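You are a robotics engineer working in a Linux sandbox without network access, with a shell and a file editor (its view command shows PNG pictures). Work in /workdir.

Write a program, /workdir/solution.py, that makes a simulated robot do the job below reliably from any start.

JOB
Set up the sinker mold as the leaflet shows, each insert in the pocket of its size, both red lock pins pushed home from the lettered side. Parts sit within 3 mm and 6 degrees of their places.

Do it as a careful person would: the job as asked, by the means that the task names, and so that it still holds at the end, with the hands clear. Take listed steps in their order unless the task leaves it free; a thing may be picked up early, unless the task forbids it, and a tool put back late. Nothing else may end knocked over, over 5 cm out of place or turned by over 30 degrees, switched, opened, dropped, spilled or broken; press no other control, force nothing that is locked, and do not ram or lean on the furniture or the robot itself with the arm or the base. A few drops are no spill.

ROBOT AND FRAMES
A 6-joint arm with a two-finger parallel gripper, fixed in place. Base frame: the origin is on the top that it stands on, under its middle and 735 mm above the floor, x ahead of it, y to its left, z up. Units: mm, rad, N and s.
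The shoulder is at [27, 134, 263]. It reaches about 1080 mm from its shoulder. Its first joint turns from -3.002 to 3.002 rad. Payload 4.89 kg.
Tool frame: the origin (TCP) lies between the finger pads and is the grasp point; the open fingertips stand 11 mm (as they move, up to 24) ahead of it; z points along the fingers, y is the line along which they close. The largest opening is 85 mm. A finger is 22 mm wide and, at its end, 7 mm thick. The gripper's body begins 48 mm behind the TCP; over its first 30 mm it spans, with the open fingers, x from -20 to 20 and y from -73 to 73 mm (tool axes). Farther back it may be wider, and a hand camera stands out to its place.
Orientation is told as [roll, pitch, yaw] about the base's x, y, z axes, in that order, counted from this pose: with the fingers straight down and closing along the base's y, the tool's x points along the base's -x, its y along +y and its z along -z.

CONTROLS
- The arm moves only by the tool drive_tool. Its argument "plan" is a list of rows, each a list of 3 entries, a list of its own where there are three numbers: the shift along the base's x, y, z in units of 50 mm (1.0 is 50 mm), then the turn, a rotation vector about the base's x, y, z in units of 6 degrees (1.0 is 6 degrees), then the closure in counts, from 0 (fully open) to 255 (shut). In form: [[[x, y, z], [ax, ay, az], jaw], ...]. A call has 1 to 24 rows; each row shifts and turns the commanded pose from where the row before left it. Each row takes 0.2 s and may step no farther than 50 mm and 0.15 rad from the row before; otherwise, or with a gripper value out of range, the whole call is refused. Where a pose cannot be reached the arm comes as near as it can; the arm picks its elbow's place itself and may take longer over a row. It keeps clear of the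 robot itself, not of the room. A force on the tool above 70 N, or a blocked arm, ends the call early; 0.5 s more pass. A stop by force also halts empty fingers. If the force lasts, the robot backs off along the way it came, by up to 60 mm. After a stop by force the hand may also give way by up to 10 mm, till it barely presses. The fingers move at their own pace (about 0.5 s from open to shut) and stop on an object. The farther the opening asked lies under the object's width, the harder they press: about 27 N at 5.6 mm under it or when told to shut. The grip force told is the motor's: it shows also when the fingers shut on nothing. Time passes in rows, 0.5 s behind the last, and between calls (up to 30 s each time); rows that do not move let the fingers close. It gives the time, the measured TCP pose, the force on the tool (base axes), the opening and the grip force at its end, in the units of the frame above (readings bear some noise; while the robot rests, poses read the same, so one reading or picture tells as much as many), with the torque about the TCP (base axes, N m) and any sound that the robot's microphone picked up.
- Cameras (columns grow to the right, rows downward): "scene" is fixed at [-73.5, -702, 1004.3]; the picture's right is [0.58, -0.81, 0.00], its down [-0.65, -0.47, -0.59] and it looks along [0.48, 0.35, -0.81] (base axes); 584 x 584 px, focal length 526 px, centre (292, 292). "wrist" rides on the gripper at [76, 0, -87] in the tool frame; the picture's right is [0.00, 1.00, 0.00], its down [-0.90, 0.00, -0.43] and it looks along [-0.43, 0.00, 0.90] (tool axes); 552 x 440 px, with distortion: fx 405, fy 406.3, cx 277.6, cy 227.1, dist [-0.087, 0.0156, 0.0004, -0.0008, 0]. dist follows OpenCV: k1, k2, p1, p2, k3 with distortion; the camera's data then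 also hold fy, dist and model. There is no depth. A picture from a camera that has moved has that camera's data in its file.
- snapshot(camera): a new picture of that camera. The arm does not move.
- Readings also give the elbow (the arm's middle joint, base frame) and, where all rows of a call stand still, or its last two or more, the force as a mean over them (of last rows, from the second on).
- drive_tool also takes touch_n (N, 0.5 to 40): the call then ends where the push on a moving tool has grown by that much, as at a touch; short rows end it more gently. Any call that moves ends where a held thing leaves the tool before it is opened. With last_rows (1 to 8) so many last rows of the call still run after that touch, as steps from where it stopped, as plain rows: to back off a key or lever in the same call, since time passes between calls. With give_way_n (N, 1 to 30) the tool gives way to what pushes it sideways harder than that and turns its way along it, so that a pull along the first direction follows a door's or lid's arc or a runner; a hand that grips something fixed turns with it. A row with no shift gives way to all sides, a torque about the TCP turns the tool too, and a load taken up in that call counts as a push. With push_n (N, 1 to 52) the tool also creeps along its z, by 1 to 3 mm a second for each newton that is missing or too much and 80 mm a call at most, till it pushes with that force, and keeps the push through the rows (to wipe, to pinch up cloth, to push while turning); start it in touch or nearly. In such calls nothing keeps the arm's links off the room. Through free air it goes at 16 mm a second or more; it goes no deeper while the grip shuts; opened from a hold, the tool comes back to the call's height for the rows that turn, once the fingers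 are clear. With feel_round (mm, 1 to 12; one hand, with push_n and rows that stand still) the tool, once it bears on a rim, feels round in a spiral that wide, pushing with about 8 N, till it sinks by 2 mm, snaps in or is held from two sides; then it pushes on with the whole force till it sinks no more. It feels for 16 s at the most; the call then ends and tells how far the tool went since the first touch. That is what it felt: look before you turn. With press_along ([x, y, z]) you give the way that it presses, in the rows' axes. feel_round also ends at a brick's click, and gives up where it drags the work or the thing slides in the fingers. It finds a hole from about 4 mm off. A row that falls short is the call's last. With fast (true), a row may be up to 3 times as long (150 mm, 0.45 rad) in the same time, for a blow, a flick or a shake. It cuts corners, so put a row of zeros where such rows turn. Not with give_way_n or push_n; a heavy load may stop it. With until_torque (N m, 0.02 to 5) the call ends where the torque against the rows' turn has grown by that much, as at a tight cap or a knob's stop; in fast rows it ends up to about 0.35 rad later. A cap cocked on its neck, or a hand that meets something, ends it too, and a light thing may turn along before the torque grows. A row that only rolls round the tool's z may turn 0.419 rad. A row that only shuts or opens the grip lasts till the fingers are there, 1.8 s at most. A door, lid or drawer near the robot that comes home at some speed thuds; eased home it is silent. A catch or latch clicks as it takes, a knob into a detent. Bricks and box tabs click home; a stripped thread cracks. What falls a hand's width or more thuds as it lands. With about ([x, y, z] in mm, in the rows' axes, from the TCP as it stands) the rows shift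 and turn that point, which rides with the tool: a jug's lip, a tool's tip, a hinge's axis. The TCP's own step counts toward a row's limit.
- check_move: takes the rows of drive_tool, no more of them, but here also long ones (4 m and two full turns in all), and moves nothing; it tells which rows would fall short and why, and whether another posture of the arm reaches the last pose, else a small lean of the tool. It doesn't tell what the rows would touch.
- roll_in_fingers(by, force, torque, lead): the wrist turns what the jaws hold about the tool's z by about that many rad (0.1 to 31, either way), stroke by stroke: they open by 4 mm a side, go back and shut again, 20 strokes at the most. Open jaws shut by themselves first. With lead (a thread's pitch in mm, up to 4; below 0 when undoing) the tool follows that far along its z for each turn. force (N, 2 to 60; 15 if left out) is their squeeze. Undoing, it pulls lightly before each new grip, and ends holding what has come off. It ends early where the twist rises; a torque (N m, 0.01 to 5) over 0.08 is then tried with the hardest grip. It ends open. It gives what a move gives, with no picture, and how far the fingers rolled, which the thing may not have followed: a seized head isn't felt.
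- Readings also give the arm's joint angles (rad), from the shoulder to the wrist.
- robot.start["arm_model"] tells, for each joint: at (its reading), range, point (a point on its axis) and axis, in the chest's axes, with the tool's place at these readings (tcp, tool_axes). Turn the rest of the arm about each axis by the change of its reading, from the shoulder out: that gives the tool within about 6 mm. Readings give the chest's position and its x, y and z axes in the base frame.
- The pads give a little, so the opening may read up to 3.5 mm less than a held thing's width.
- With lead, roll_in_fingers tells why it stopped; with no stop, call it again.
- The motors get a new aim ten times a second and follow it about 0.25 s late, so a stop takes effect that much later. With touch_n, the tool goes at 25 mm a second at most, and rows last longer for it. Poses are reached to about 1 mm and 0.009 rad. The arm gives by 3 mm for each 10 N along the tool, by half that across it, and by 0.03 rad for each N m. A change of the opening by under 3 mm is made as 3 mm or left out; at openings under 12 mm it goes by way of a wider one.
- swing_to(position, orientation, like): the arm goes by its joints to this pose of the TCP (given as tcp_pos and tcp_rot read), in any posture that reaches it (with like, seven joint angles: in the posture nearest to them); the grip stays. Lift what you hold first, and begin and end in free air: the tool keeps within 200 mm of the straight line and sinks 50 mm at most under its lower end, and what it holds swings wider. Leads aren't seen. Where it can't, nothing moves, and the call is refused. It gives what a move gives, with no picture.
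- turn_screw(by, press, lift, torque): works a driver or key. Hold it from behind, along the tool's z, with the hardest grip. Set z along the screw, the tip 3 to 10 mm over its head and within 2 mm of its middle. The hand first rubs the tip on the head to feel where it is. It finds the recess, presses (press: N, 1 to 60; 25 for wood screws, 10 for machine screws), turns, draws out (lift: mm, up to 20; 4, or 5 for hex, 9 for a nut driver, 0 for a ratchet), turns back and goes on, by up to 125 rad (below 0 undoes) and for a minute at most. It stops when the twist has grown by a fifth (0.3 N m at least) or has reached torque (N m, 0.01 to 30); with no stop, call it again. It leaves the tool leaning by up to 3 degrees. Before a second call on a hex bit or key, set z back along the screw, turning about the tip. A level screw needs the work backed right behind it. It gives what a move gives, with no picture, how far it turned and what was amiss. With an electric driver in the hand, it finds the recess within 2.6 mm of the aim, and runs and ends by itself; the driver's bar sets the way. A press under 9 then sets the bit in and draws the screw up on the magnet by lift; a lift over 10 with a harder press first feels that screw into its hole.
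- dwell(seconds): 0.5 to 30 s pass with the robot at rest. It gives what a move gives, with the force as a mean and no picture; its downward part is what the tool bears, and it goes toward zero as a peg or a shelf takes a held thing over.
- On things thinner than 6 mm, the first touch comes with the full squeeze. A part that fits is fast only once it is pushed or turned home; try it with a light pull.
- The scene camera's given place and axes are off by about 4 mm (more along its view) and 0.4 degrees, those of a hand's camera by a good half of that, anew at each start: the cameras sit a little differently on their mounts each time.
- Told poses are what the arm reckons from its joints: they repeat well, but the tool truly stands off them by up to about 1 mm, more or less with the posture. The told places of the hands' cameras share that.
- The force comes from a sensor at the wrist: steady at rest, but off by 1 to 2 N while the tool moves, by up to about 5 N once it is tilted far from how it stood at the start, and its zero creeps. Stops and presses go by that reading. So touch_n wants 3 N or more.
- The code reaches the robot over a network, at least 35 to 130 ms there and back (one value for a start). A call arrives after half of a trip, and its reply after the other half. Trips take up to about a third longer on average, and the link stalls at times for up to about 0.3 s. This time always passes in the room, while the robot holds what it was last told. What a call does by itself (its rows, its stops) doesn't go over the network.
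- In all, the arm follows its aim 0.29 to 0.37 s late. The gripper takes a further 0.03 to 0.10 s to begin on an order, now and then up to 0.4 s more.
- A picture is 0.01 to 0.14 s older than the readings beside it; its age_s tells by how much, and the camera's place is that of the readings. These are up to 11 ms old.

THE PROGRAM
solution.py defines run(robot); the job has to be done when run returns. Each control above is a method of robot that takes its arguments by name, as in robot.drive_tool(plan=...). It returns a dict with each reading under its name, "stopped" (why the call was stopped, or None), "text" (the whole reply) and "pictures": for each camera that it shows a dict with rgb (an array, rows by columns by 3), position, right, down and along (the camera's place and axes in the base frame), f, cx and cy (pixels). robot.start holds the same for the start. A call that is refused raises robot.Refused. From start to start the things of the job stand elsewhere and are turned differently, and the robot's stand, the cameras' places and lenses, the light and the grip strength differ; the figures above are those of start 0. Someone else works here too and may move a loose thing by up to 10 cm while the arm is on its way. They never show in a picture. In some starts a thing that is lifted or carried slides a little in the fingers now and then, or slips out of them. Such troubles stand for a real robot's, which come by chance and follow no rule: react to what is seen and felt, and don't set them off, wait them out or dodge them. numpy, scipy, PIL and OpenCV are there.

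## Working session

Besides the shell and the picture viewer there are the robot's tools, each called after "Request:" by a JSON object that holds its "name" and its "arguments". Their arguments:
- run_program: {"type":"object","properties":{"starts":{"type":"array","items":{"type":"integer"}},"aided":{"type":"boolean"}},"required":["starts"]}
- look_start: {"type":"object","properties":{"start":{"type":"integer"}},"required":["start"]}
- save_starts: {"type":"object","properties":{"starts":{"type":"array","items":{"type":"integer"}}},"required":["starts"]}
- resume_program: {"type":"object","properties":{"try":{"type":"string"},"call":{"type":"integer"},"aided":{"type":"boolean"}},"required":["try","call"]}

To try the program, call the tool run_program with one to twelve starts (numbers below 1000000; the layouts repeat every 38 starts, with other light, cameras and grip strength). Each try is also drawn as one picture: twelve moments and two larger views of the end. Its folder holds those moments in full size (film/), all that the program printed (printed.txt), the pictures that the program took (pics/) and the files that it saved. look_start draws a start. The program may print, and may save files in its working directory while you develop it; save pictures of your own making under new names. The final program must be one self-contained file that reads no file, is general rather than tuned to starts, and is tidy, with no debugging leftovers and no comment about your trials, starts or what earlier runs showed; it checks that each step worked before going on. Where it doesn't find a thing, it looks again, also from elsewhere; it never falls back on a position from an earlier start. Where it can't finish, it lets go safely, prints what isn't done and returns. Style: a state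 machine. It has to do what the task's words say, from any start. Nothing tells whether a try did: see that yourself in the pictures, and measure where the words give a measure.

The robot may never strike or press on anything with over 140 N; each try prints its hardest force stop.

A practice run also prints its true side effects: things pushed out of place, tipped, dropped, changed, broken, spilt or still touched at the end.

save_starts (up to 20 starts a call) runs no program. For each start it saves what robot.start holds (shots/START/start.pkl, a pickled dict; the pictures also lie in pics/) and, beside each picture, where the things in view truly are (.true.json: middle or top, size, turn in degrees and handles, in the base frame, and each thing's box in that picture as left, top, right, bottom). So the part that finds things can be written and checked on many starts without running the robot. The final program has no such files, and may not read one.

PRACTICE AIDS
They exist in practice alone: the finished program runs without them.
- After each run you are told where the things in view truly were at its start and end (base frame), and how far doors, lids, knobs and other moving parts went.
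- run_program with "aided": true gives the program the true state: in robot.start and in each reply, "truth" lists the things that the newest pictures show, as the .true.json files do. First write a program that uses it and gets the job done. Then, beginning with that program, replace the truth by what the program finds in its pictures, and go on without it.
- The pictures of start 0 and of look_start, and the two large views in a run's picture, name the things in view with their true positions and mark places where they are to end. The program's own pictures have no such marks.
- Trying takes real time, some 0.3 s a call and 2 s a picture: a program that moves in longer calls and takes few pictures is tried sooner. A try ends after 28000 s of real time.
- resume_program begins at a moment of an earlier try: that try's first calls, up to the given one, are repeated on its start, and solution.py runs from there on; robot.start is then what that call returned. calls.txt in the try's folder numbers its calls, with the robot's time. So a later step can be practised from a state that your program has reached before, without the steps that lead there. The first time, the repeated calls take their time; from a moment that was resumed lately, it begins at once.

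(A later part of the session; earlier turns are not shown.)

```bash
cd /workdir && cat src/00_head.py src/10_geometry.py src/20_solids.py src/25_hand.py src/30_kinds.py
```

```text
"""Sets up the sinker mold: four inserts, the sprue plate, two lock pins, four core pins, the pouring cup.

Every thing is found by its colour and then measured by fitting its edges to the pictures. Each part is
looked at before it is gripped, measured again in the hand, eased into its place and checked there.
Lengths are in mm, forces in N.
"""
import collections
import functools
import heapq
import itertools
import math

import cv2
import numpy as np
from scipy import ndimage
from scipy.spatial.transform import Rotation


# ---------------------------------------------------------------- geometry

X, Y, Z = np.eye(3)
DOWN = np.diag([-1.0, 1.0, -1.0])


def vec(*values):
    return np.array(values, float)


def unit(v):
    return v / max(np.linalg.norm(v), 1e-9)


def turn(rotvec):
    return cv2.Rodrigues(np.asarray(rotvec, float))[0]


def rotvec_of(R):
    return Rotation.from_matrix(R).as_rotvec()


def angle(a, b):
    """Angle between two directions, in degrees."""
    return math.degrees(math.acos(np.clip(unit(a) @ unit(b), -1, 1)))


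def swing(a, b):
    """Rotation vector of the shortest turn from direction a to direction b."""
    axis = np.cross(a, b)
    if np.linalg.norm(axis) < 1e-6:
        axis = np.cross(a, Y if abs(unit(a)[1]) < 0.9 else X)
    return unit(axis) * math.radians(angle(a, b))


def heading(degrees):
    return vec(math.cos(math.radians(degrees)), math.sin(math.radians(degrees)), 0)


def basis(z, y):
    """The axes with this z, and with y as near to the given one as can be."""
    x = unit(np.cross(y, z))
    return np.c_[x, np.cross(unit(z), x), unit(z)]


class Pose:
    """A rigid frame: origin p and axes R (columns), in its parent's frame."""

    def __init__(self, p=(0, 0, 0), R=np.eye(3)):
        self.p, self.R = np.array(p, float), np.array(R, float)

    @classmethod
    def level(cls, p, degrees):
        return cls(p, turn(Z * math.radians(degrees)))

    @classmethod
    def along(cls, p, axis):
        return cls(p, turn(swing(Z, axis)))

    x = property(lambda self: self.R[:, 0])
    y = property(lambda self: self.R[:, 1])
    z = property(lambda self: self.R[:, 2])
    yaw = property(lambda self: math.degrees(math.atan2(self.R[1, 0], self.R[0, 0])))

    def __call__(self, points):
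        return np.asarray(points, float) @ self.R.T + self.p

    def local(self, points):
        return (np.asarray(points, float) - self.p) @ self.R

    def __matmul__(self, other):
        return Pose(self(other.p), self.R @ other.R)

    def __add__(self, shift):
        return Pose(self.p + shift, self.R)

    def __sub__(self, shift):
        return Pose(self.p - shift, self.R)

    def inverse(self):
        return Pose(-self.p @ self.R, self.R.T)

    def nudged(self, step):
        """Shifted by step[:3] and turned about its origin by step[3:], in the parent's axes."""
        return Pose(self.p + step[:3], turn(step[3:]) @ self.R)


def tool_pose(p, yaw, lean=0.0):
    """The tool at p, its camera facing the heading yaw, its fingers leant forward by lean (degrees)."""
    return Pose(p, turn(Z * math.radians(yaw)) @ turn(-Y * math.radians(lean)) @ DOWN)


def box(x, y, z):
    """A box from its three (low, high) ranges, as (pose, half sizes, round)."""
    low, high = np.sort(vec(x, y, z), axis=1).T
    return Pose((low + high) / 2), (high - low) / 2, False


def rod(radius, z, x=0.0, y=0.0):
    """A cylinder along z over the range z, as (pose, half sizes, round)."""
    return Pose((x, y, sum(z) / 2)), vec(radius, radius, abs(z[1] - z[0]) / 2), True


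def placed(pose, shapes):
    return [(pose @ frame, half, is_round) for frame, half, is_round in shapes]


class Solids:
    """Boxes and cylinders that block the hand and the view."""

    def __init__(self, shapes):
        self.p = np.array([frame.p for frame, _, _ in shapes])
        self.R = np.array([frame.R for frame, _, _ in shapes])
        self.half = np.array([half for _, half, _ in shapes])[:, None]
        self.round = np.array([is_round for _, _, is_round in shapes])

    def local(self, points):
        return (points - self.p[:, None]) @ self.R

    def distance(self, points):
        """Signed distance from each point to the nearest solid."""
        q = self.local(points)
        over = np.abs(q) - self.half
        over[self.round, :, 0] = np.hypot(q[self.round, :, 0], q[self.round, :, 1]) - self.half[self.round, :, 0]
        over[self.round, :, 1] = -1e3
        return (np.linalg.norm(np.maximum(over, 0), axis=2) + np.minimum(over.max(axis=2), 0)).min(axis=0)

    def height(self, point):
        """The height of the highest surface at the point's place on the table."""
        line = vec(*point[:2], 0) + np.outer(np.arange(0.5, 100), Z)
        return line[self.distance(line) < 0, 2].max(initial=-0.5) + 0.5

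    def hide(self, points, eye):
        """Which of the points cannot be seen from the eye."""
        q = self.local(points)
        way = self.local(eye[None]) - q + 1e-9
        half = np.maximum(self.half - 1.0, 0.5)
        a, b = (-half - q) / way, (half - q) / way
        enter, leave = np.minimum(a, b), np.maximum(a, b)
        flat, flat_way = q[self.round, :, :2], way[self.round, :, :2]
        speed = (flat_way ** 2).sum(axis=2)
        middle = -(flat * flat_way).sum(axis=2) / speed
        chord = middle ** 2 - ((flat ** 2).sum(axis=2) - half[self.round, :, 0] ** 2) / speed
        chord = np.where(chord > 0, np.sqrt(np.abs(chord)), -1)
        enter[self.round, :, 0], leave[self.round, :, 0] = middle - chord, middle + chord
        return (np.maximum(enter.max(axis=2), 0) < np.minimum(leave.min(axis=2), 1)).any(axis=0)


# ---------------------------------------------------------------- the hand's shape

def finger_tip(gap):
    """How far the fingertips stand ahead of the TCP at this opening."""
    return math.sqrt(56.8 ** 2 - (gap / 2 - 5.44) ** 2) - 32.6


def finger_shapes(gap):
    """The fingers and their links as boxes in the tool's frame."""
    tip, inner = finger_tip(gap), gap / 2
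    shapes = []
    for side in (-1, 1):
        shapes.append(box((-13, 13), (side * (inner - 1), side * (inner + 10)), (tip - 38, tip + 2)))
        shapes.append(box((-9, 9), (side * inner, side * (inner + 18)), (tip - 50, tip - 8)))
        shapes.append(box((-15, 15), (side * (inner + 4), side * (inner + 27)), (tip - 60, tip - 30)))
        shapes.append(box((-20, 20), (side * (inner + 10), side * (50 + 0.6 * inner)), (-70, tip - 42)))
    return shapes


def hand_balls(gap):
    """The hand with its camera as balls in the tool's frame: rows of x, y, z, radius."""
    tip, inner = finger_tip(gap), gap / 2
    half = [(x, inner + 3.5, tip - 3.5 - 7 * i, 3.5) for x in (-7.5, 0, 7.5) for i in range(5)]
    half += [(x, inner + y, tip - 0.5, 0.5) for x in (-10.5, 10.5) for y in (0.5, 6.5)]
    half += [(0, inner + 10, tip - 20, 8), (0, inner + 12, tip - 31, 11), (0, inner + 14, tip - 44, 14),
             (0, 28 + 0.6 * inner, (tip - 107) / 2, 18), (0, 44 + 0.22 * inner, -65, 20), (0, 20, -68, 20)]
    body = [(0, 0, -105, 42), (0, 0, -140, 42), (0, 0, -175, 44), (0, 0, -205, 46), (78, 0, -97, 26), (50, 0, -115, 26)]
    return np.vstack([half, vec(*half) * (1, -1, 1, 1), body])


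# ---------------------------------------------------------------- the things of the job

def ring(radius, z, x=0.0):
    t = np.linspace(0, 2 * math.pi, 36, endpoint=False)
    return np.c_[x + radius * np.cos(t), radius * np.sin(t), np.full(36, z)]


def patch(x, y, z, count=(7, 3)):
    return vec(*itertools.product(np.linspace(*x, count[0]), np.linspace(*y, count[1]), [z]))


def corners(shape):
    frame, half, _ = shape
    return frame(half * vec(*itertools.product((-1, 1), repeat=3)))


class Kind:
    """A thing's shape in its own frame: solids, convex point clouds for its outline, loops seen from +z.

    A part is gripped across width; from above, the fingertips come down to the height grip.
    sink is how deep it stands in a hole of the kit.
    """

    def __init__(self, name, colour, shapes, clouds, loops=(), width=0.0, grip=0.0, sink=0.0):
        self.name, self.colour, self.shapes, self.clouds, self.loops = name, colour, shapes, clouds, loops
        self.width, self.grip, self.sink = width, grip, sink
        self.points = np.vstack(clouds)
        self.probes = self.points[::6]
        self.length = self.points[:, 2].max()
        self.middle = Z * self.length / 2


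def turned(name, colour, pieces, bores, **more):
    """A turned part, tip at its origin, from pieces (radius, start, end, start's chamfer, end's chamfer)."""
    shapes = [rod(r, (a, b)) for r, a, b, _, _ in pieces]
    clouds = [np.vstack([ring(r - ca, a), ring(r, a + ca), ring(r, b - cb), ring(r - cb, b)])
              for r, a, b, ca, cb in pieces]
    return Kind(name, colour, shapes, clouds, [ring(*bore) for bore in bores], 2 * pieces[-1][0], **more)


def flat(name, colour, half_x, half_y, top, holes, **more):
    """A slab with holes (x, radius) along its middle."""
    slab = box((-half_x, half_x), (-half_y, half_y), (0, top))
    loops = [corners(slab)[[1, 3, 7, 5]]] + [ring(r, top, x) for x, r in holes]
    kind = Kind(name, colour, [slab], [corners(slab)], loops, 2 * half_y, **more)
    kind.probes = patch((-half_x, half_x), (-half_y, half_y), 0, (19, 4))
    return kind


POCKETS, POSTS, BOARD_TOP = (-60, -20, 20, 60), (-94, 94), 12.0
INSERTS = [turned(f"{size} oz insert", "brass", [(r, 0, 36, 1.2, 0.8)], [(r - 4, 36)], grip=20.5, sink=18)
           for size, r in (("1/4", 10), ("1/2", 12), ("1", 14), ("2", 16))]
LOCK_PIN = turned("lock pin", "red", [(3, 0, 40, 1.2, 0), (8, 40, 58, 1, 1.5)], [], grip=42)
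CORE_PIN = turned("core pin", "copper", [(2.5, 0, 36, 1.2, 0), (6.9, 36, 58, 0.7, 2)], [], grip=39, sink=26)
CUP = turned("pouring cup", "copper", [(6, 0, 10, 1, 0), (11.1, 10, 30, 1.2, 0)], [(9.5, 30)], grip=13, sink=10)
PINS = [LOCK_PIN, CORE_PIN]
ALIKE = {"brass": INSERTS, "red": [LOCK_PIN], "copper": [CORE_PIN, CUP]}
PLATE = flat("sprue plate", "steel", 108, 22, 12, [(x, 3) for x in POCKETS] + [(x, 8.5) for x in POSTS] + [(0, 6.5)])

BLOCK = flat("mold block", "slate", 108, 30, 30, [(x, kind.width / 2 + 0.5) for x, kind in zip(POCKETS, INSERTS)])
BLOCK.shapes += [rod(8, (30, 76), x) for x in POSTS]
BLOCK.clouds += [np.vstack([ring(8, 30, x), ring(8, 74, x), ring(6, 76, x)]) for x in POSTS]

# The board carries two pin racks, two cradles, two bars and a cup holder.
BOARD = flat("board", "green", 280, 140, BOARD_TOP, [])
BOARD.shapes += [box((158, 257), (y - 12, y + 12), (12, 42)) for y in (-75, -15)]
BOARD.shapes += [box((x - 9, x + 9), (67, 102), (12, 27)) for x in (-200, 200)]
BOARD.shapes += [box((x - 3, x + 3), (48, 67), (12, 19)) for x in (-200, 200)]
BOARD.shapes += [box((x - 5, x + 5), (55, 115), (12, 22)) for x in (-60, 40)]
BOARD.shapes += [box((-270, -240), (65, 95), (12, 32))]

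# The leaflet is a sheet that leans back over its foot; its origin is the middle of the lower edge.
SHEET = Pose((0, 0, 7), turn(X * math.radians(-30)))
SHEET_SHAPES = placed(SHEET, [box((-210, 210), (0, 3), (0, 297))])
LEAFLET = Kind("leaflet", "paper", SHEET_SHAPES + [box((-210, 210), (0, 193), (0, 3)), box((-200, 200), (85, 180), (0, 150))],
               [corners(SHEET_SHAPES[0])], width=3)

TABLE = box((-2000, 2000), (-2000, 2000), (-100, 0))
ROBOT_STAND = [box((-110, 155), (-210, 130), (70, 104)), rod(110, (0, 70)), rod(80, (104, 330), 60), rod(40, (104, 1200), -80, -168)]


class Thing:
    score = 1.0

    def __init__(self, kind, pose):
        self.kind, self.pose = kind, pose

    middle = property(lambda self: self.pose(self.kind.middle))
    shapes = property(lambda self: placed(self.pose, self.kind.shapes))
    tilt = property(lambda self: angle(self.pose.z, Z))


def shapes_of(things):
    return [shape for thing in things for shape in thing.shapes]


class Step:
    """One part's seat in the block's frame: it enters along -z, for depth mm, with the fingers closing along y.

    base is the thing that it enters; part and base are looked at with the part off the seat by stand_off.
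    """

    def __init__(self, kind, name, seat, depth, base, stand_off):
        self.kind, self.name, self.seat, self.depth = kind, name, seat, depth
        self.base, self.stand_off = base, seat.z * depth + stand_off


def leaflet_steps():
    block, plate = Thing(BLOCK, Pose()), Thing(PLATE, Pose((0, 0, 48)))
    beside, before = vec(0, -42, 14), vec(0, -9, 8)
    steps = [Step(kind, kind.name, Pose((x, 0, 12)), 18, block, beside) for kind, x in zip(INSERTS, POCKETS)]
    steps.append(Step(PLATE, PLATE.name, plate.pose, 28, block, beside))
    for number, x in enumerate(POSTS, 1):
        steps.append(Step(LOCK_PIN, f"lock pin {number}", Pose((x, 18, 64), basis(-Y, X)), 26, block, before))
    for number, x in enumerate(POCKETS, 1):
        steps.append(Step(CORE_PIN, f"core pin {number}", Pose((x, 0, 24)), 36, plate, beside))
    return steps + [Step(CUP, CUP.name, Pose((0, 0, 50)), 10, plate, beside)]


def assembly(steps):
    """The block with the parts of these steps in it, as one kind of thing."""
    parts = [Thing(BLOCK, Pose())] + [Thing(step.kind, step.seat) for step in steps]
    return Kind("mold", BLOCK.colour, shapes_of(parts), [part.pose(cloud) for part in parts for cloud in part.kind.clouds],
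                [part.pose(loop) for part in parts for loop in part.kind.loops])
```

```bash
cd /workdir && cat src/40_view.py src/50_find.py
```

```text
# ---------------------------------------------------------------- pictures and edge fitting

def ramp(value, zero, one):
    return np.clip((value - zero) / (one - zero), 0, 1)


def spaced(loop, spacing, start=0.0):
    """Points at even steps round a closed loop."""
    loop = np.vstack([loop, loop[:1]])
    along = np.r_[0, np.cumsum(np.linalg.norm(np.diff(loop, axis=0), axis=1))]
    steps = np.arange(spacing / 2, max(along[-1], spacing), spacing) + start
    return np.transpose([np.interp(steps, along, column) for column in loop.T])


def colour_masks(rgb):
    """For each colour of the job: how well each pixel matches it, from 0 to 1."""
    red, green, blue = np.log(rgb + 6).transpose(2, 0, 1)
    warm, yellow, light = red - green, green - blue, rgb[..., 1]
    hue = np.degrees(np.arctan2(yellow, warm))
    grey = ramp(np.hypot(warm, yellow), 0.3, 0.16)
    return {"brass": ramp(yellow - 1.1 * warm, 0.33, 0.55) * ramp(warm, 0.04, 0.11),
            "copper": ramp(hue, 55, 43) * ramp(hue, 15, 28) * ramp(warm, 0.12, 0.25),
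            "red": ramp(hue, 28, 18) * ramp(warm, 0.3, 0.5),
            "green": ramp(warm, 0.1, 0.02) * ramp(yellow, 0.1, 0.22),
            "slate": grey * ramp(light, 160, 110),
            "steel": grey * ramp(light, 70, 110),
            "paper": grey * ramp(light, 90, 170)}


class View:
    """A picture with its camera. error holds the camera's shift (mm), turn and zoom (hundredths).

    For the hand's camera, mount is the tool's pose in the camera's frame and gap the fingers' opening.
    """

    def __init__(self, picture, error, mount=None, gap=None):
        self.rgb = cv2.GaussianBlur(np.asarray(picture["rgb"], np.float32), (0, 0), 0.7)
        self.told = Pose(picture["position"], np.c_[picture["right"], picture["down"], picture["along"]])
        self.focal = vec(picture["f"], picture.get("fy", picture["f"]))
        self.centre = vec(picture["cx"], picture["cy"])
        self.dist = np.array(picture.get("dist", np.zeros(5)), float)
        self.error, self.masks = error, colour_masks(self.rgb)
        self.tool = mount and self.told @ mount
        self.hand = placed(self.tool, finger_shapes(gap)) if mount else []
        self.free = np.ones(self.rgb.shape[:2], np.float32)
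        for shape in self.hand:
            cv2.fillConvexPoly(self.free, cv2.convexHull(self.project(corners(shape)).astype(np.int32)), 0)

    @property
    def camera(self):
        return self.told @ Pose(self.error[:3], turn(self.error[3:6] / 100))

    def edge_maps(self):
        """For eight directions: how clear an edge with that normal lies at or next to each pixel."""
        across, down = (cv2.Sobel(self.rgb, cv2.CV_32F, dx, 1 - dx, scale=0.19) for dx in (1, 0))
        maps = [np.linalg.norm(across * math.cos(a) + down * math.sin(a), axis=2) for a in np.arange(8) * math.pi / 8]
        light = 25 + self.rgb.max(axis=2)
        return np.array([cv2.GaussianBlur(ramp((maps[i] - maps[i - 4]) / light, 0.015, 0.1), (0, 0), 1.0)
                         for i in range(8)])

    def project(self, points):
        q = self.camera.local(points)
        depth = np.maximum(q[:, 2], 1.0)
        x, y = np.clip(q[:, 0] / depth, -1.5, 1.5), np.clip(q[:, 1] / depth, -1.5, 1.5)
        k1, k2, p1, p2, k3 = self.dist
        rr = x * x + y * y
        grow = 1 + rr * (k1 + rr * (k2 + rr * k3))
        bent = np.c_[x * grow + 2 * p1 * x * y + p2 * (rr + 2 * x * x), y * grow + p1 * (rr + 2 * y * y) + 2 * p2 * x * y]
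        return bent * self.focal * (1 + self.error[6] / 100) + self.centre

    def on_level(self, pixel, z):
        """The point at height z that a pixel shows."""
        plain = (np.asarray(pixel, float) - self.centre) / self.focal / (1 + self.error[6] / 100)
        camera = self.camera
        ray = camera.R @ np.r_[cv2.undistortPoints(plain[None, None], np.eye(3), self.dist).ravel(), 1]
        return camera.p + ray * (z - camera.p[2]) / min(ray[2], -1e-3)

    def sees(self, points, shapes=(), border=4):
        pixels = self.project(points)
        seen = ((pixels > border) & (pixels < vec(*self.rgb.shape[1::-1]) - 1 - border)).all(axis=1)
        shapes = list(shapes) + self.hand
        if shapes and seen.any():
            seen[seen] = ~Solids(shapes).hide(points[seen], self.camera.p)
        return seen

    def sample(self, pixels, picture=None):
        pixels = pixels.astype(np.float32)
        return cv2.remap(self.rgb if picture is None else picture, pixels[..., 0], pixels[..., 1], cv2.INTER_LINEAR)

    def outline(self, thing, others):
        """Points on the thing's visible edges, and the edges' normals in the picture."""
        loops = [thing.pose(cloud) for cloud in thing.kind.clouds]
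        loops = [cloud[cv2.convexHull(self.project(cloud).astype(np.float32), returnPoints=False).ravel()]
                 for cloud in loops]
        if angle(thing.pose.z, self.camera.p - thing.pose(Z * thing.kind.length)) < 80:
            loops += [thing.pose(loop) for loop in thing.kind.loops]
        spacing = max(1.2, np.ptp(thing.kind.points) / 80)
        points, ahead = (np.vstack([spaced(loop, spacing, start) for loop in loops]) for start in (0, 0.2))
        seen = self.sees(points, list(others) + thing.shapes)
        way = self.project(ahead[seen]) - self.project(points[seen])
        return points[seen], way[:, ::-1] * (1, -1) / (np.linalg.norm(way, axis=1, keepdims=True) + 1e-9)

    def edges(self, pixels, normals, reach):
        """Along each normal: the offset of the clearest edge within reach, and how clear it is (0 to 1)."""
        steps = np.arange(-round(reach) - 1.5, round(reach) + 1.6, 0.5)
        line, aside = pixels[:, None] + normals[:, None] * steps[:, None], normals[:, None, ::-1] * (0.75, -0.75)
        left, right = self.sample(line + aside), self.sample(line - aside)
        colours = (left + right) / 2
        change = np.linalg.norm(colours[:, 3:] - colours[:, :-3], axis=2)
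        askew = np.linalg.norm(left - right, axis=2)[:, 2:-3]
        light = 25 + 0.5 * (colours[:, 4:-1] + colours[:, 1:-4]).max(axis=2)
        steps = steps[1:-4] + 0.75
        before, here, after = change[:, :-2], change[:, 1:-1], change[:, 2:]
        merit = np.where((here >= before) & (here >= after), (here - 1.5 * askew) / light, 0) / (1 + (steps / reach) ** 2)
        rows, best = np.arange(len(pixels)), merit.argmax(axis=1)
        before, here, after = before[rows, best], here[rows, best], after[rows, best]
        between = np.clip(0.25 * (before - after) / np.minimum(before - 2 * here + after, -1e-6), -0.5, 0.5)
        return steps[best] + between, ramp(merit[rows, best], 0.005, 0.05)


def support(thing, views, others=()):
    """The share of the thing's visible edges that the pictures bear out, and the number of points tested."""
    marks = [np.zeros(0)]
    for view in views:
        points, normals = view.outline(thing, others)
        if len(points):
            offset, clear = view.edges(view.project(points), normals, 2)
            weighted = normals.T * clear / (1 + offset ** 2)
            shift = np.linalg.solve(weighted @ normals + 4 * np.eye(2), weighted @ offset)
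            marks.append(clear * np.exp(-(offset - normals @ shift) ** 2 / 1.5))
    marks = np.concatenate(marks)
    return marks.sum() / max(len(marks), 20), len(marks)


def fit(thing, views, slack, others=(), axes=np.eye(3), reaches=(8, 5, 3, 2, 2), calibrate=False):
    """The thing moved till its edges lie on those of the pictures.

    slack tells how far it may well be off, along (mm) and about (degrees) the given axes.
    With calibrate, the error of the views' camera is fitted too.
    """
    slack = np.r_[slack[:3], np.radians(slack[3:]), [2, 2, 4, 0.5, 0.5, 0.5, 0.1] if calibrate else []]
    total = np.r_[np.zeros(6), views[0].error if calibrate else []]
    for reach in reaches:
        slopes, offsets, weights = [np.zeros((0, len(slack)))], [[]], [[]]
        for view in views:
            points, normals = view.outline(thing, others)
            if not len(points):
                continue
            pixels = view.project(points)
            offset, clear = view.edges(pixels, normals, reach)
            slope = np.transpose([((view.project(points + 0.1 * axis) - pixels) * normals).sum(axis=1) / 0.1
                                  for axis in axes.T])
            columns = [slope, np.cross((points - thing.middle) @ axes, slope)]
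            for i in range(7 * calibrate):
                view.error[i] += 0.05
                columns.append(((view.project(points) - pixels) * normals).sum(axis=1, keepdims=True) / 0.05)
                view.error[i] -= 0.05
            slopes.append(np.hstack(columns))
            offsets.append(offset)
            weights.append(clear)
        slopes, offsets, weights = np.vstack(slopes), np.concatenate(offsets), np.concatenate(weights)
        step = np.zeros(len(slack))
        for scale in (reach, reach / 2, reach / 4, reach / 4):
            weighted = slopes.T * (0.5 * weights / (1 + ((offsets - slopes @ step) / scale) ** 2))
            step = np.linalg.solve(weighted @ slopes + np.diag(slack ** -2.0), weighted @ offsets - total / slack ** 2)
        total += step
        R = turn(axes @ step[3:6]) @ thing.pose.R
        thing = Thing(thing.kind, Pose(thing.middle + axes @ step[:3] - R @ thing.kind.middle, R))
        if calibrate:
            views[0].error += step[6:]
    return thing


# ---------------------------------------------------------------- finding things

def border(half_x, half_y, z):
    return np.vstack([patch((-half_x, half_x), (-half_y, half_y), z, (9, 2)),
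                      patch((-half_x, half_x), (-half_y / 2, half_y / 2), z, (2, 3))])


def slab_pattern(kind, margin):
    """Where a flat thing's colour should show, and where it should not: (points, colour, weight)."""
    x, y, z = kind.shapes[0][1]
    return [(border(x - margin, y - margin, 2 * z), kind.colour, 1), (border(x + margin, y + margin, 2 * z), kind.colour, -1)]


FACE = SHEET @ Pose((0, 0, 148), turn(X * math.pi / 2))
LEAFLET_PATTERN = [(FACE(border(204, 142, 0)), "paper", 1), (FACE(border(218, 156, 0)), "paper", -1)]
BOARD_PATTERN = slab_pattern(BOARD, 12) + [(patch((-230, 130), (-110, 120), BOARD_TOP), "green", 1),
                                           (patch((-80, 80), (-55, -15), 42), "slate", 0.3),
                                           (patch((-80, 60), (75, 95), 34), "steel", 0.3),
                                           (patch((-150, 150), (220, 290), 110), "paper", 0.5)]


def scan(views, pattern, around, span):
    """The level pose within span (x, y, degrees) of around where the pattern matches best, and how well."""
    def match(guesses):
        total = np.zeros(len(guesses))
        c, s = np.cos(np.radians(guesses[:, 2:])), np.sin(np.radians(guesses[:, 2:]))
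        for points, colour, weight in pattern:
            x, y, z = points.T
            moved = around(np.dstack([guesses[:, :1] + c * x - s * y, guesses[:, 1:2] + s * x + c * y, z + 0 * c]))
            shown, count = 0, 0
            for view in views:
                pixels = view.project(moved.reshape(-1, 3)).reshape(len(guesses), -1, 2)
                free = view.sample(pixels, view.free)
                shown, count = shown + free * view.sample(pixels, view.masks[colour]), count + free
            total += weight * np.where(count > 0.5, shown / np.maximum(count, 0.5), 0.35).mean(axis=1)
        return total

    dice = np.random.default_rng(0)
    guesses = dice.uniform(-1, 1, (5000, 3)) * span
    for spread in (0.12, 0.08, 0.05, 0.03, 0.015, 0.008):
        best = guesses[np.argsort(-match(guesses))[:40]]
        guesses = np.vstack([best, np.repeat(best, 20, axis=0) + dice.normal(0, spread, (800, 3)) * span])
    scores = match(guesses)
    x, y, yaw = guesses[scores.argmax()]
    return around @ Pose.level((x, y, 0), yaw), scores.max()


def head_of(kind):
    """The middle of a turned part's coloured piece, and half of that piece's length."""
    frame, half, _ = kind.shapes[-1]
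    return frame.p, half[2]


def colour_contrast(thing, view, shifts=np.zeros((1, 2))):
    """How much more of a turned part's colour shows just inside its head's outline than just outside."""
    hull = cv2.convexHull(view.project(thing.pose(thing.kind.clouds[-1])).astype(np.float32))[:, 0]
    rim = spaced(hull, cv2.arcLength(hull, True) / 32)
    middle, shares = rim.mean(axis=0), []
    for scale in (0.8, 1.2):
        pixels = middle + scale * (rim - middle) + shifts[:, None]
        free = view.sample(pixels, view.free)
        shares.append((view.sample(pixels, view.masks[thing.kind.colour]) * free).sum(axis=1) / (free.sum(axis=1) + 1))
    return shares[0] - shares[1]


def spots(view, kind, known):
    """Pixels where the kind's colour gathers, outside the known parts, the strongest first."""
    size = kind.width * view.focal[0] / max(view.camera.p[2] - 25, 100)
    mask = view.masks[kind.colour] * view.free
    for thing in known:
        cv2.fillConvexPoly(mask, cv2.convexHull(view.project(thing.pose(thing.kind.points)).astype(np.int32)), 0)
    mask = cv2.GaussianBlur(mask, (0, 0), size / 3)
    rows, columns = np.nonzero((mask == ndimage.maximum_filter(mask, int(size))) & (mask > 0.22))
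    return np.c_[columns, rows][np.argsort(-mask[rows, columns])]


def resting_guesses(view, pixel, kinds, ground):
    """The best matching ways in which a part of these kinds may stand or lie at a pixel."""
    shifts = vec(*itertools.product(range(-7, 8), repeat=2)) * view.focal[0] * 1.6 / view.camera.p[2]
    levels = {ground.height(view.on_level(pixel, z) + shift) for z in (20, 45) for shift in ring(6, 0)[::9]}
    guesses = []
    for kind, level in itertools.product(kinds, levels):
        middle, half = head_of(kind)
        ways = [(-Z, half)] + [(heading(a), kind.width / 2) for a in range(0, 360, 15)]
        if kind not in PINS:
            ways.append((Z, middle[2]))
        if level > 40 and kind.sink:
            ways.append((Z, middle[2] - kind.sink))
        for axis, height in ways:
            def part_at(spot):
                return Thing(kind, Pose.along(view.on_level(spot, level + height) - axis * middle[2], axis))

            thing = part_at(pixel)
            points, normals = view.outline(thing, ())
            if len(points) < 25:
                continue
            pixels = np.round(view.project(points) + shifts[:, None]).astype(int)
            pixels = np.clip(pixels, 0, np.array(view.rgb.shape[1::-1]) - 1)
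            bins = np.round(np.arctan2(normals[:, 1], normals[:, 0]) * 8 / math.pi).astype(int) % 8
            scores = view.edge_maps[bins, pixels[..., 1], pixels[..., 0]].mean(axis=1)
            scores += 0.5 * colour_contrast(thing, view, shifts)
            guesses.append((scores.max(), part_at(pixel + shifts[scores.argmax()])))
    guesses.sort(key=lambda guess: -guess[0])
    return [thing for kind, standing in itertools.product(kinds, (True, False))
            for thing in [thing for score, thing in guesses if thing.kind is kind and score > 0.7 * guesses[0][0]
                          and standing == (abs(thing.pose.z[2]) > 0.5)][:4]]


RESTING, LEANING, LEVEL = (6, 6, 0.4, 0.7, 0.7, 15), (6, 6, 5, 15, 15, 15), (8, 8, 0.2, 0.1, 0.1, 3)


class Sighting(Thing):
    """A part as the pictures show it: score (0 to 1) tells how surely, evidence ranks rival readings."""

    def __init__(self, thing, views, others, doubt=0.0):
        super().__init__(thing.kind, thing.pose)
        share, count = support(thing, views, others)
        contrast = max(colour_contrast(thing, view)[0] for view in views)
        self.score = share * ramp(count, 10, 50) * ramp(contrast, 0.0, 0.25) - doubt
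        self.evidence = (self.score + 0.4 * contrast - 0.55) * math.sqrt(count)


def identify(guesses, views, others):
    """The best of the guesses once fitted. A part counts as leaning only where that fits far better."""
    resting = [Sighting(fit(thing, views, RESTING, others, reaches=(5, 3, 2)), views, others) for thing in guesses]
    resting.sort(key=lambda seen: -seen.evidence)
    leaning = [Sighting(fit(seen, views, LEANING, others, reaches=(6, 6, 4, 3, 2)), views, others, 0.1)
               for seen in resting[:5] if len(views) > 1]
    return max(resting + leaning, key=lambda seen: seen.evidence, default=None)


def search(views, kinds, ground, others, known):
    """Sightings of all turned parts of these kinds that the views show beside the known ones."""
    found = []
    for view in views:
        for pixel in spots(view, kinds[0], known + [seen for seen in found if seen.score > 0.7])[:8]:
            near = [other for other in views if other is view or other.sees(view.on_level(pixel, 25)[None])[0]]
            seen = identify(resting_guesses(view, pixel, kinds, ground), near, others)
            if seen and seen.score > 0.4:
                found.append(seen)
    kept = []
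    for seen in sorted(found, key=lambda sighting: -sighting.evidence):
        head = seen.pose(head_of(seen.kind)[0])[None]
        if all(Solids(other.shapes).distance(head)[0] > 4 for other in known + kept):
            kept.append(seen)
    return kept


def find_flat(kind, views, around, span, others=()):
    """The block or the plate, level, within span of the pose around."""
    pose, _ = scan(views, slab_pattern(kind, 5), around, span)
    return Sighting(fit(Thing(kind, pose), views, LEVEL, others, reaches=(12, 8, 5, 3, 2)), views, others)
```

```bash
cd /workdir && cat src/60_arm.py src/70_plan.py
```

```text
# ---------------------------------------------------------------- the arm

class Dropped(Exception):
    """What the hand held is gone."""


class Blocked(Exception):
    """The arm did not get where it was sent."""


class Kinematics:
    """Joint angles for a pose of the tool, in the posture with the elbow up."""

    def __init__(self, start):
        model, chest = start["arm_model"], vec(*start["chest position"])
        point, axis = np.array(model["point"]) + chest, np.array(model["axis"])
        in_plane = point - np.outer(point @ axis[1], axis[1])
        self.origin, self.offset = point[0], (point[5] - point[0]) @ axis[1]
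        self.upper, self.fore = np.linalg.norm(in_plane[3] - in_plane[1]), np.linalg.norm(in_plane[4] - in_plane[3])
        self.wrist = abs((point[6] - point[5]) @ axis[5])
        self.hand = np.linalg.norm(np.cross(model["tcp"] + chest - point[5], axis[5]))
        self.low, self.high = np.array(model["range"])[[0, 1, 3, 4, 5, 6]].T + [[0.05], [-0.05]]
        self.low[2], self.low[4], self.high[4] = 0.3, 0.45, math.pi - 0.45

    def solve(self, tool):
        """The six angles, and the wrist and forearm as balls."""
        centre = tool.p - self.hand * tool.z
        x, y, _ = centre - self.origin
        first = math.atan2(y, x) - math.asin(min(1.0, self.offset / math.hypot(x, y)))
        out, side = heading(math.degrees(first)), heading(math.degrees(first) + 90)
        back = unit(np.cross(side, tool.z))
        knuckle = centre + self.wrist * back
        far, high = (knuckle - self.origin) @ out, (knuckle - self.origin)[2]
        elbow = math.acos(np.clip((far ** 2 + high ** 2 - self.upper ** 2 - self.fore ** 2) / (2 * self.upper * self.fore), -1, 1))
        shoulder = math.atan2(far, high) - math.atan2(self.fore * math.sin(elbow), self.upper + self.fore * math.cos(elbow))
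        angles = vec(first, shoulder, elbow, shoulder + elbow - math.atan2(back[2], -back @ out),
                     math.radians(angle(tool.z, side)), math.atan2(np.cross(back, tool.x) @ tool.z, back @ tool.x))
        end, forearm = knuckle - 127 * side, out * math.sin(shoulder + elbow) + Z * math.cos(shoulder + elbow)
        balls = [centre, knuckle, knuckle - 64 * side, end, end - 80 * forearm, end - 160 * forearm]
        return angles, np.c_[balls, [58, 58, 46, 58, 46, 46]]

    def reaches(self, angles):
        return bool(np.all((angles > self.low) & (angles < self.high)))

    def split(self, tool):
        """Position, tilt and yaw; the yaw is unwrapped so that it moves on with the last joint."""
        tilt = swing(-Z, tool.z)
        yaw = math.radians(Pose(R=turn(-tilt) @ tool.R @ DOWN).yaw)
        angles = self.solve(tool)[0]
        return np.r_[tool.p, tilt, yaw + math.tau * round((angles[0] - angles[5] - yaw) / math.tau)]

    def between(self, start, goal, step):
        """Poses from start (left out) to goal, at most step mm and one row's turn apart."""
        a, b = self.split(start), self.split(goal)
        count = math.ceil(max(np.linalg.norm((b - a)[:3]) / step, (np.linalg.norm((b - a)[3:6]) + abs(b - a)[6]) / 0.145, 0.1))
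        return [Pose(v[:3], turn(v[3:6]) @ turn(Z * v[6]) @ DOWN) for v in np.linspace(a, b, count + 1)[1:]]


class Arm:
    """Sends rows to the robot and keeps track of the commanded pose (aim) and the measured one (tool)."""

    def __init__(self, robot):
        self.robot, self.joints = robot, Kinematics(robot.start)
        self.read(robot.start)
        self.aim, self.jaw, self.held = self.tool, 0, None

    def read(self, reply):
        self.tool = Pose(reply["tcp_pos"], Rotation.from_euler("xyz", reply["tcp_rot"]).as_matrix() @ DOWN)
        self.gap, self.force = reply["finger_gap"], vec(*reply.get("mean force", reply["ft_force"]))
        self.reply = reply  # DEV

    def follow(self, poses, **options):
        """Runs one row for each pose. False if a touch, a force or the arm's reach ended it early."""
        for first in range(0, len(poses), 24):
            rows, aims = [], [self.aim]
            for pose in poses[first:first + 24]:
                step = np.r_[np.round(pose.p - aims[-1].p, 1), np.round(rotvec_of(pose.R @ aims[-1].R.T), 3)]
                aims.append(aims[-1].nudged(step))
                rows.append([list(step[:3] / 50), list(step[3:] / math.radians(6)), self.jaw])
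            reply = self.robot.drive_tool(plan=rows, **options)
            self.read(reply)
            off = np.r_[self.tool.p - aims[-1].p, rotvec_of(self.tool.R @ aims[-1].R.T)]
            arrived = not reply["stopped"] and np.linalg.norm(off[:3]) < 5 and np.linalg.norm(off[3:]) < 0.05
            if not arrived and "touch_n" not in options: dev("not arrived", off, reply["text"][:300])  # DEV
            if arrived:
                self.aim = aims[-1].nudged(0.25 * off)
            elif reply["stopped"] and "touch_n" in options:
                way = unit(aims[-1].p - aims[-2].p)
                self.aim = aims[-1] + way * (off[:3] @ way)
            else:
                self.aim = self.tool
            if self.held and self.gap < self.held - 5:
                dev("dropped", self.gap, reply["stopped"])  # DEV
                self.held = None
                raise Dropped
            if not arrived:
                return False
        return True

    def line(self, goal, step=48.0, **options):
        return self.follow(self.joints.between(self.aim, goal, step), **options)

    def through(self, legs):
        """Moves freely through (pose, step) legs and comes to rest."""
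        poses = [self.aim]
        for goal, step in legs:
            if np.linalg.norm(goal.p - poses[-1].p) > 0.3 or np.linalg.norm(rotvec_of(goal.R @ poses[-1].R.T)) > 0.003:
                poses += self.joints.between(poses[-1], goal, step) + [goal]
        if not self.follow(poses[1:]):
            raise Blocked

    def rest(self, rows=3):
        self.follow([self.aim] * rows)

    def set_opening(self, gap):
        """Takes effect with the next rows."""
        self.jaw, self.held = int(np.clip(round((85.2 - gap) * 3), 0, 255)), None

    def open(self, gap):
        self.set_opening(gap)
        self.rest(1)

    def close_on(self, width):
        """Shuts the fingers; True if they then hold something of that width."""
        self.open(0)
        if -2.6 < self.gap - width < 1.5:
            self.held = width
        return bool(self.held)

    def push_in(self, way, depth):
        """Eases the tool on by depth, slowly at both ends and giving way sideways. Returns how far it fell short."""
        stations = np.r_[np.arange(0.8, 8, 0.8), np.arange(10, depth - 3, 3), np.arange(depth - 3, depth + 3.1)]
        self.rest()
        line, start, zero, gone = self.aim, self.tool.p, self.force, 0.0
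        for push in (3.5, 6, 7, 8, 9, 10):
            free = self.follow([line + way * station for station in stations[stations > gone + 0.5]], touch_n=push)
            before, gone = gone, (self.tool.p - start) @ way
            dev("push", free, gone, depth, self.force - zero)  # DEV
            stuck = gone < before + 0.5 and (push > 8 or not 7 < gone < depth - 2)
            if free or stuck or gone > depth - 0.7:
                break
            self.rest()
            sideways = self.force - zero - way * ((self.force - zero) @ way)
            dev("sideways", sideways, line.local(self.tool.p))  # DEV
            if np.linalg.norm(sideways) > 0.8:
                line = line + unit(sideways) * min(np.linalg.norm(sideways) / 4, 1)
        return depth - gone


# ---------------------------------------------------------------- planning grips, places and routes

class Load(Thing):
    """A part in the tool's frame, held across its axis or by its two ends."""

    by_ends = property(lambda self: abs(self.pose.z[1]) > 0.7)
    width = property(lambda self: self.kind.length if self.by_ends else self.kind.width)

    @classmethod
    def gripped(cls, thing, tool):
        """The part once the pads have centred it and squared it up."""
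        axis = tool.R.T @ thing.pose.z
        R = basis(axis * Y, X) if abs(axis[1]) > 0.7 else basis(axis * (1, 0, 1), Y)
        pinched = thing.kind.middle if abs(axis[1]) > 0.7 else thing.pose.local(tool(Z * 14)) * Z
        return cls(thing.kind, Pose(tool.local(thing.pose(pinched)) * (1, 0, 1) - R @ pinched, R))


class Grip:
    """A way to take a part."""

    def __init__(self, thing, tool, cost):
        self.tool, self.cost, self.load, self.opening = tool, cost, Load.gripped(thing, tool), None


def plate_grips(thing):
    pose, tip = thing.pose, finger_tip(PLATE.width)
    for sign, x, height in itertools.product((1, -1), range(-36, 37, 6), (-5, 2)):
        yield Grip(thing, Pose(pose((x, 0, height + tip)), basis(-pose.z, sign * pose.y)), abs(x) * 0.7 + height)


def end_grips(thing):
    """Grips on the two ends of a part that lies along something, the hand set off and leant away from it."""
    axis, kind = thing.pose.z, thing.kind
    for sign, aside, lean in itertools.product((1, -1), (0, 4, -4, 7, -7), (0, 20, -20, 35, -35)):
        R = turn(axis * math.radians(lean)) @ basis(-basis(axis, Z)[:, 1], sign * axis)
        dip = min(kind.width / 2 - 2, 8) - abs(lean) / 5
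        tool = Pose(thing.middle + R @ (aside, 0, dip - finger_tip(kind.length)), R)
        yield Grip(thing, tool, 25 + abs(aside) + abs(lean) / 5)


def turned_grips(thing, board_yaw):
    """Grips across a turned part. pitch is the angle between the fingers and its axis, 0 from the head's end."""
    kind, axis, tip = thing.kind, thing.pose.z, finger_tip(thing.kind.width)
    head = head_of(kind)[0][2]
    if 40 < thing.tilt < 140:
        sides, pitches = [Z], {30: 3, 45: 0, 60: 5, 90: 0, 135: 0}
        yield from end_grips(thing)
    else:
        sides, pitches = [heading(board_yaw + a) for a in range(0, 360, 15)], {0: 0, 30: 0, 45: 0, 110: 0, 135: 0}
    for side, pitch, sign in itertools.product(sides, pitches, (1, -1)):
        side, sin, cos = basis(axis, side)[:, 1], math.sin(math.radians(pitch)), math.cos(math.radians(pitch))
        R = basis(-cos * axis - sin * side, sign * np.cross(axis, side))
        lean = angle(R[:, 2], -Z)
        if lean > 63:
            continue
        if pitch == 0:
            yield Grip(thing, Pose(thing.pose(Z * (kind.grip + tip)), R), 0)
            continue
        # The pad's leading corner goes past the axis by dip, level with the place along.
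        corner = R[:, 2] * tip - R[:, 0] * np.sign(R[:, 0] @ side) * 11 * min(abs(90 - pitch) / 40, 1)
        if pitch < 90:
            along = max(head, (38 if kind in PINS else 5) + 22 * sin)
        else:
            along = head + 5 * (kind is LOCK_PIN) if pitch == 90 else kind.length - 2 - 22 * sin
        for dip in {min(kind.width / 2 - 2, 11), 11}:
            tool = Pose(thing.pose(Z * along) - dip * side - corner, R)
            yield Grip(thing, tool, pitches[pitch] + 0.1 * lean + 11 - dip)


def resting_poses(kind, board, lying):
    """Poses in which a part may be set down on the board, with the fingers closing along their y."""
    if kind is PLATE:
        return [board @ Pose.level((-10, 85, 22), yaw) for yaw in (0, 180)]
    lie = Pose((0, -head_of(kind)[0][2], kind.width / 2), basis(Y, X))
    ways = [lie, lie @ Pose.level((0, 0, 0), 180)] if lying else [Pose()]
    places = itertools.product(range(-240, 141, 38), range(-110, 111, 37), range(0, 360, 45), ways)
    return [board @ Pose.level((x, y, BOARD_TOP), yaw) @ way for x, y, yaw, way in places]


def cheapest_first(options, extra_cost):
    """Yields (cost, item) options in the order of cost plus extra_cost(item), leaving out those where that is None."""
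    heap = [(cost, False, number, item) for number, (cost, item) in enumerate(options)]
    heapq.heapify(heap)
    while heap:
        cost, complete, number, item = heapq.heappop(heap)
        if complete:
            yield item
        elif (extra := extra_cost(item)) is not None:
            heapq.heappush(heap, (cost + extra, True, number, item))


class Planner:
    """Judges poses of the tool among a set of obstacles."""

    def __init__(self, arm, shapes):
        self.arm, self.joints = arm, arm.joints
        self.shapes = shapes + [TABLE] + ROBOT_STAND
        self.solids = Solids(self.shapes)

    def room(self, tool, gap, load=None):
        """The least free room round hand, wrist and load at a pose; very low where the arm cannot reach."""
        angles, wrist = self.joints.solve(tool)
        if not self.joints.reaches(angles):
            return -1e3
        hand = hand_balls(gap)
        balls = [np.c_[tool(hand[:, :3]), hand[:, 3]], wrist]
        if load:
            balls.append(np.c_[(tool @ load.pose)(load.kind.probes), np.zeros(len(load.kind.probes))])
        balls = np.vstack(balls)
        return (self.solids.distance(balls[:, :3]) - balls[:, 3]).min()

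    def effort(self, tool):
        """A small cost for turning the wrist far and for nearing its singular pose."""
        here, there = self.joints.solve(self.arm.aim)[0], self.joints.solve(tool)[0]
        return abs(there[5] - here[5]) + 3 * (there[4] - math.pi / 2) ** 2

    def descent_cost(self, tool, gap, least=1.0):
        """The cost of coming straight down to a pose, higher in a tight place; None if it cannot be done."""
        if self.room(tool, gap) < least:
            return None
        room = min(self.room(tool + Z * height, gap) for height in (7, 18, 35, 60))
        return None if room < least else 2 * max(8 - room, 0) + self.effort(tool)

    def grip_cost(self, grip):
        """Also picks the grip's opening: a narrow one where a wide one has no room."""
        for extra, cost in ((16, 0), (8, 6)):
            tight = self.descent_cost(grip.tool, grip.load.width + extra)
            if tight is not None and self.room(grip.tool, grip.load.width) > 1:
                grip.opening = grip.load.width + extra
                return cost + tight
        return None

    def seating(self, load, block, step):
        """The tool's pose that has the load home, its tip in the camera's view; None if this hold allows none."""
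        def cost(tool):
            tight = self.descent_cost(tool, load.width + 8, least=0)
            return tight if tight is None else tight + 5 * (block.local(tool.p)[0] * (tool.x @ block.x) < -30)

        tools = [block @ step.seat @ Pose.level((0, 0, 0), spin) @ load.pose.inverse() for spin in (0, 180)]
        options = [(0, tool) for tool in tools if (load.kind is PLATE or load.pose.p[0] > -12) and angle(tool.z, -Z) < 56]
        return None if load.by_ends else next(cheapest_first(options, cost), None)

    def setting_down(self, load, board, lying):
        """The tool's pose that rests the load on a free place of the board; None if this hold allows none."""
        def cost(tool):
            middle = (tool @ load.pose)(load.kind.middle)
            free = self.solids.distance(np.c_[ring(22, 0)[::4, :2] + middle[:2], np.full(9, 38)]).min()
            if load.kind is not PLATE and free < 18 or self.room(tool + Z * 4, load.width, load) < 2:
                return None
            tight = self.descent_cost(tool, load.width + 16)
            return tight if tight is None else tight + 26 - min(free, 26)

        tools = [pose @ load.pose.inverse() for pose in resting_poses(load.kind, board, lying)]
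        options = [(np.linalg.norm(tool.p - board((-60, -60, 0))) / 40, tool) for tool in tools if angle(tool.z, -Z) < 65]
        return next(cheapest_first(options, cost), None)

    def route(self, goal, gap, load, hub):
        """Up, across and down to the goal, no higher than need be; by way of the hub if straight across fails."""
        start = self.arm.aim
        if np.linalg.norm((goal.p - start.p)[:2]) < 12 and np.linalg.norm(rotvec_of(goal.R @ start.R.T)) < 0.2:
            height = max(start.p[2], goal.p[2])
            return [Pose(np.r_[stop.p[:2], height], stop.R) for stop in (start, goal)]
        airspace = Planner(self.arm, self.shapes + [(TABLE[0] + Z * 44, *TABLE[1:])])
        for by_hub, height in itertools.product((False, True), np.arange(max(start.p[2], goal.p[2]), 640, 12)):
            stops = [Pose(np.r_[stop.p[:2], height], stop.R) for stop in [start] + [hub] * by_hub + [goal]]
            poses = (pose for a, b in zip(stops, stops[1:]) for pose in [a] + self.joints.between(a, b, 14))
            if all(airspace.room(pose, gap, load) > 11 for pose in poses):
                return stops
        raise Blocked

    def viewpoint(self, point, height, yaws, gap, load=None, back=0.0):
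        """A pose from which the camera sees a point, the TCP height above it and back short of it."""
        def cost(tool):
            hidden = self.solids.hide(np.r_[point[:2], 50 + point[2] / 2][None], tool((76, 0, -87)))[0]
            return 30 * hidden if self.room(tool, gap, load) > 14 else None

        options = []
        for (rank, yaw), lean, more in itertools.product(enumerate(yaws), (0, 18, -18, 36), (0, 45, 110)):
            tool = tool_pose(point, yaw, lean)
            options.append((2 * rank + 0.25 * abs(lean) + 0.08 * more, tool + tool.x * back - tool.z * (height + more)))
        return next(cheapest_first(options, cost), None)
```

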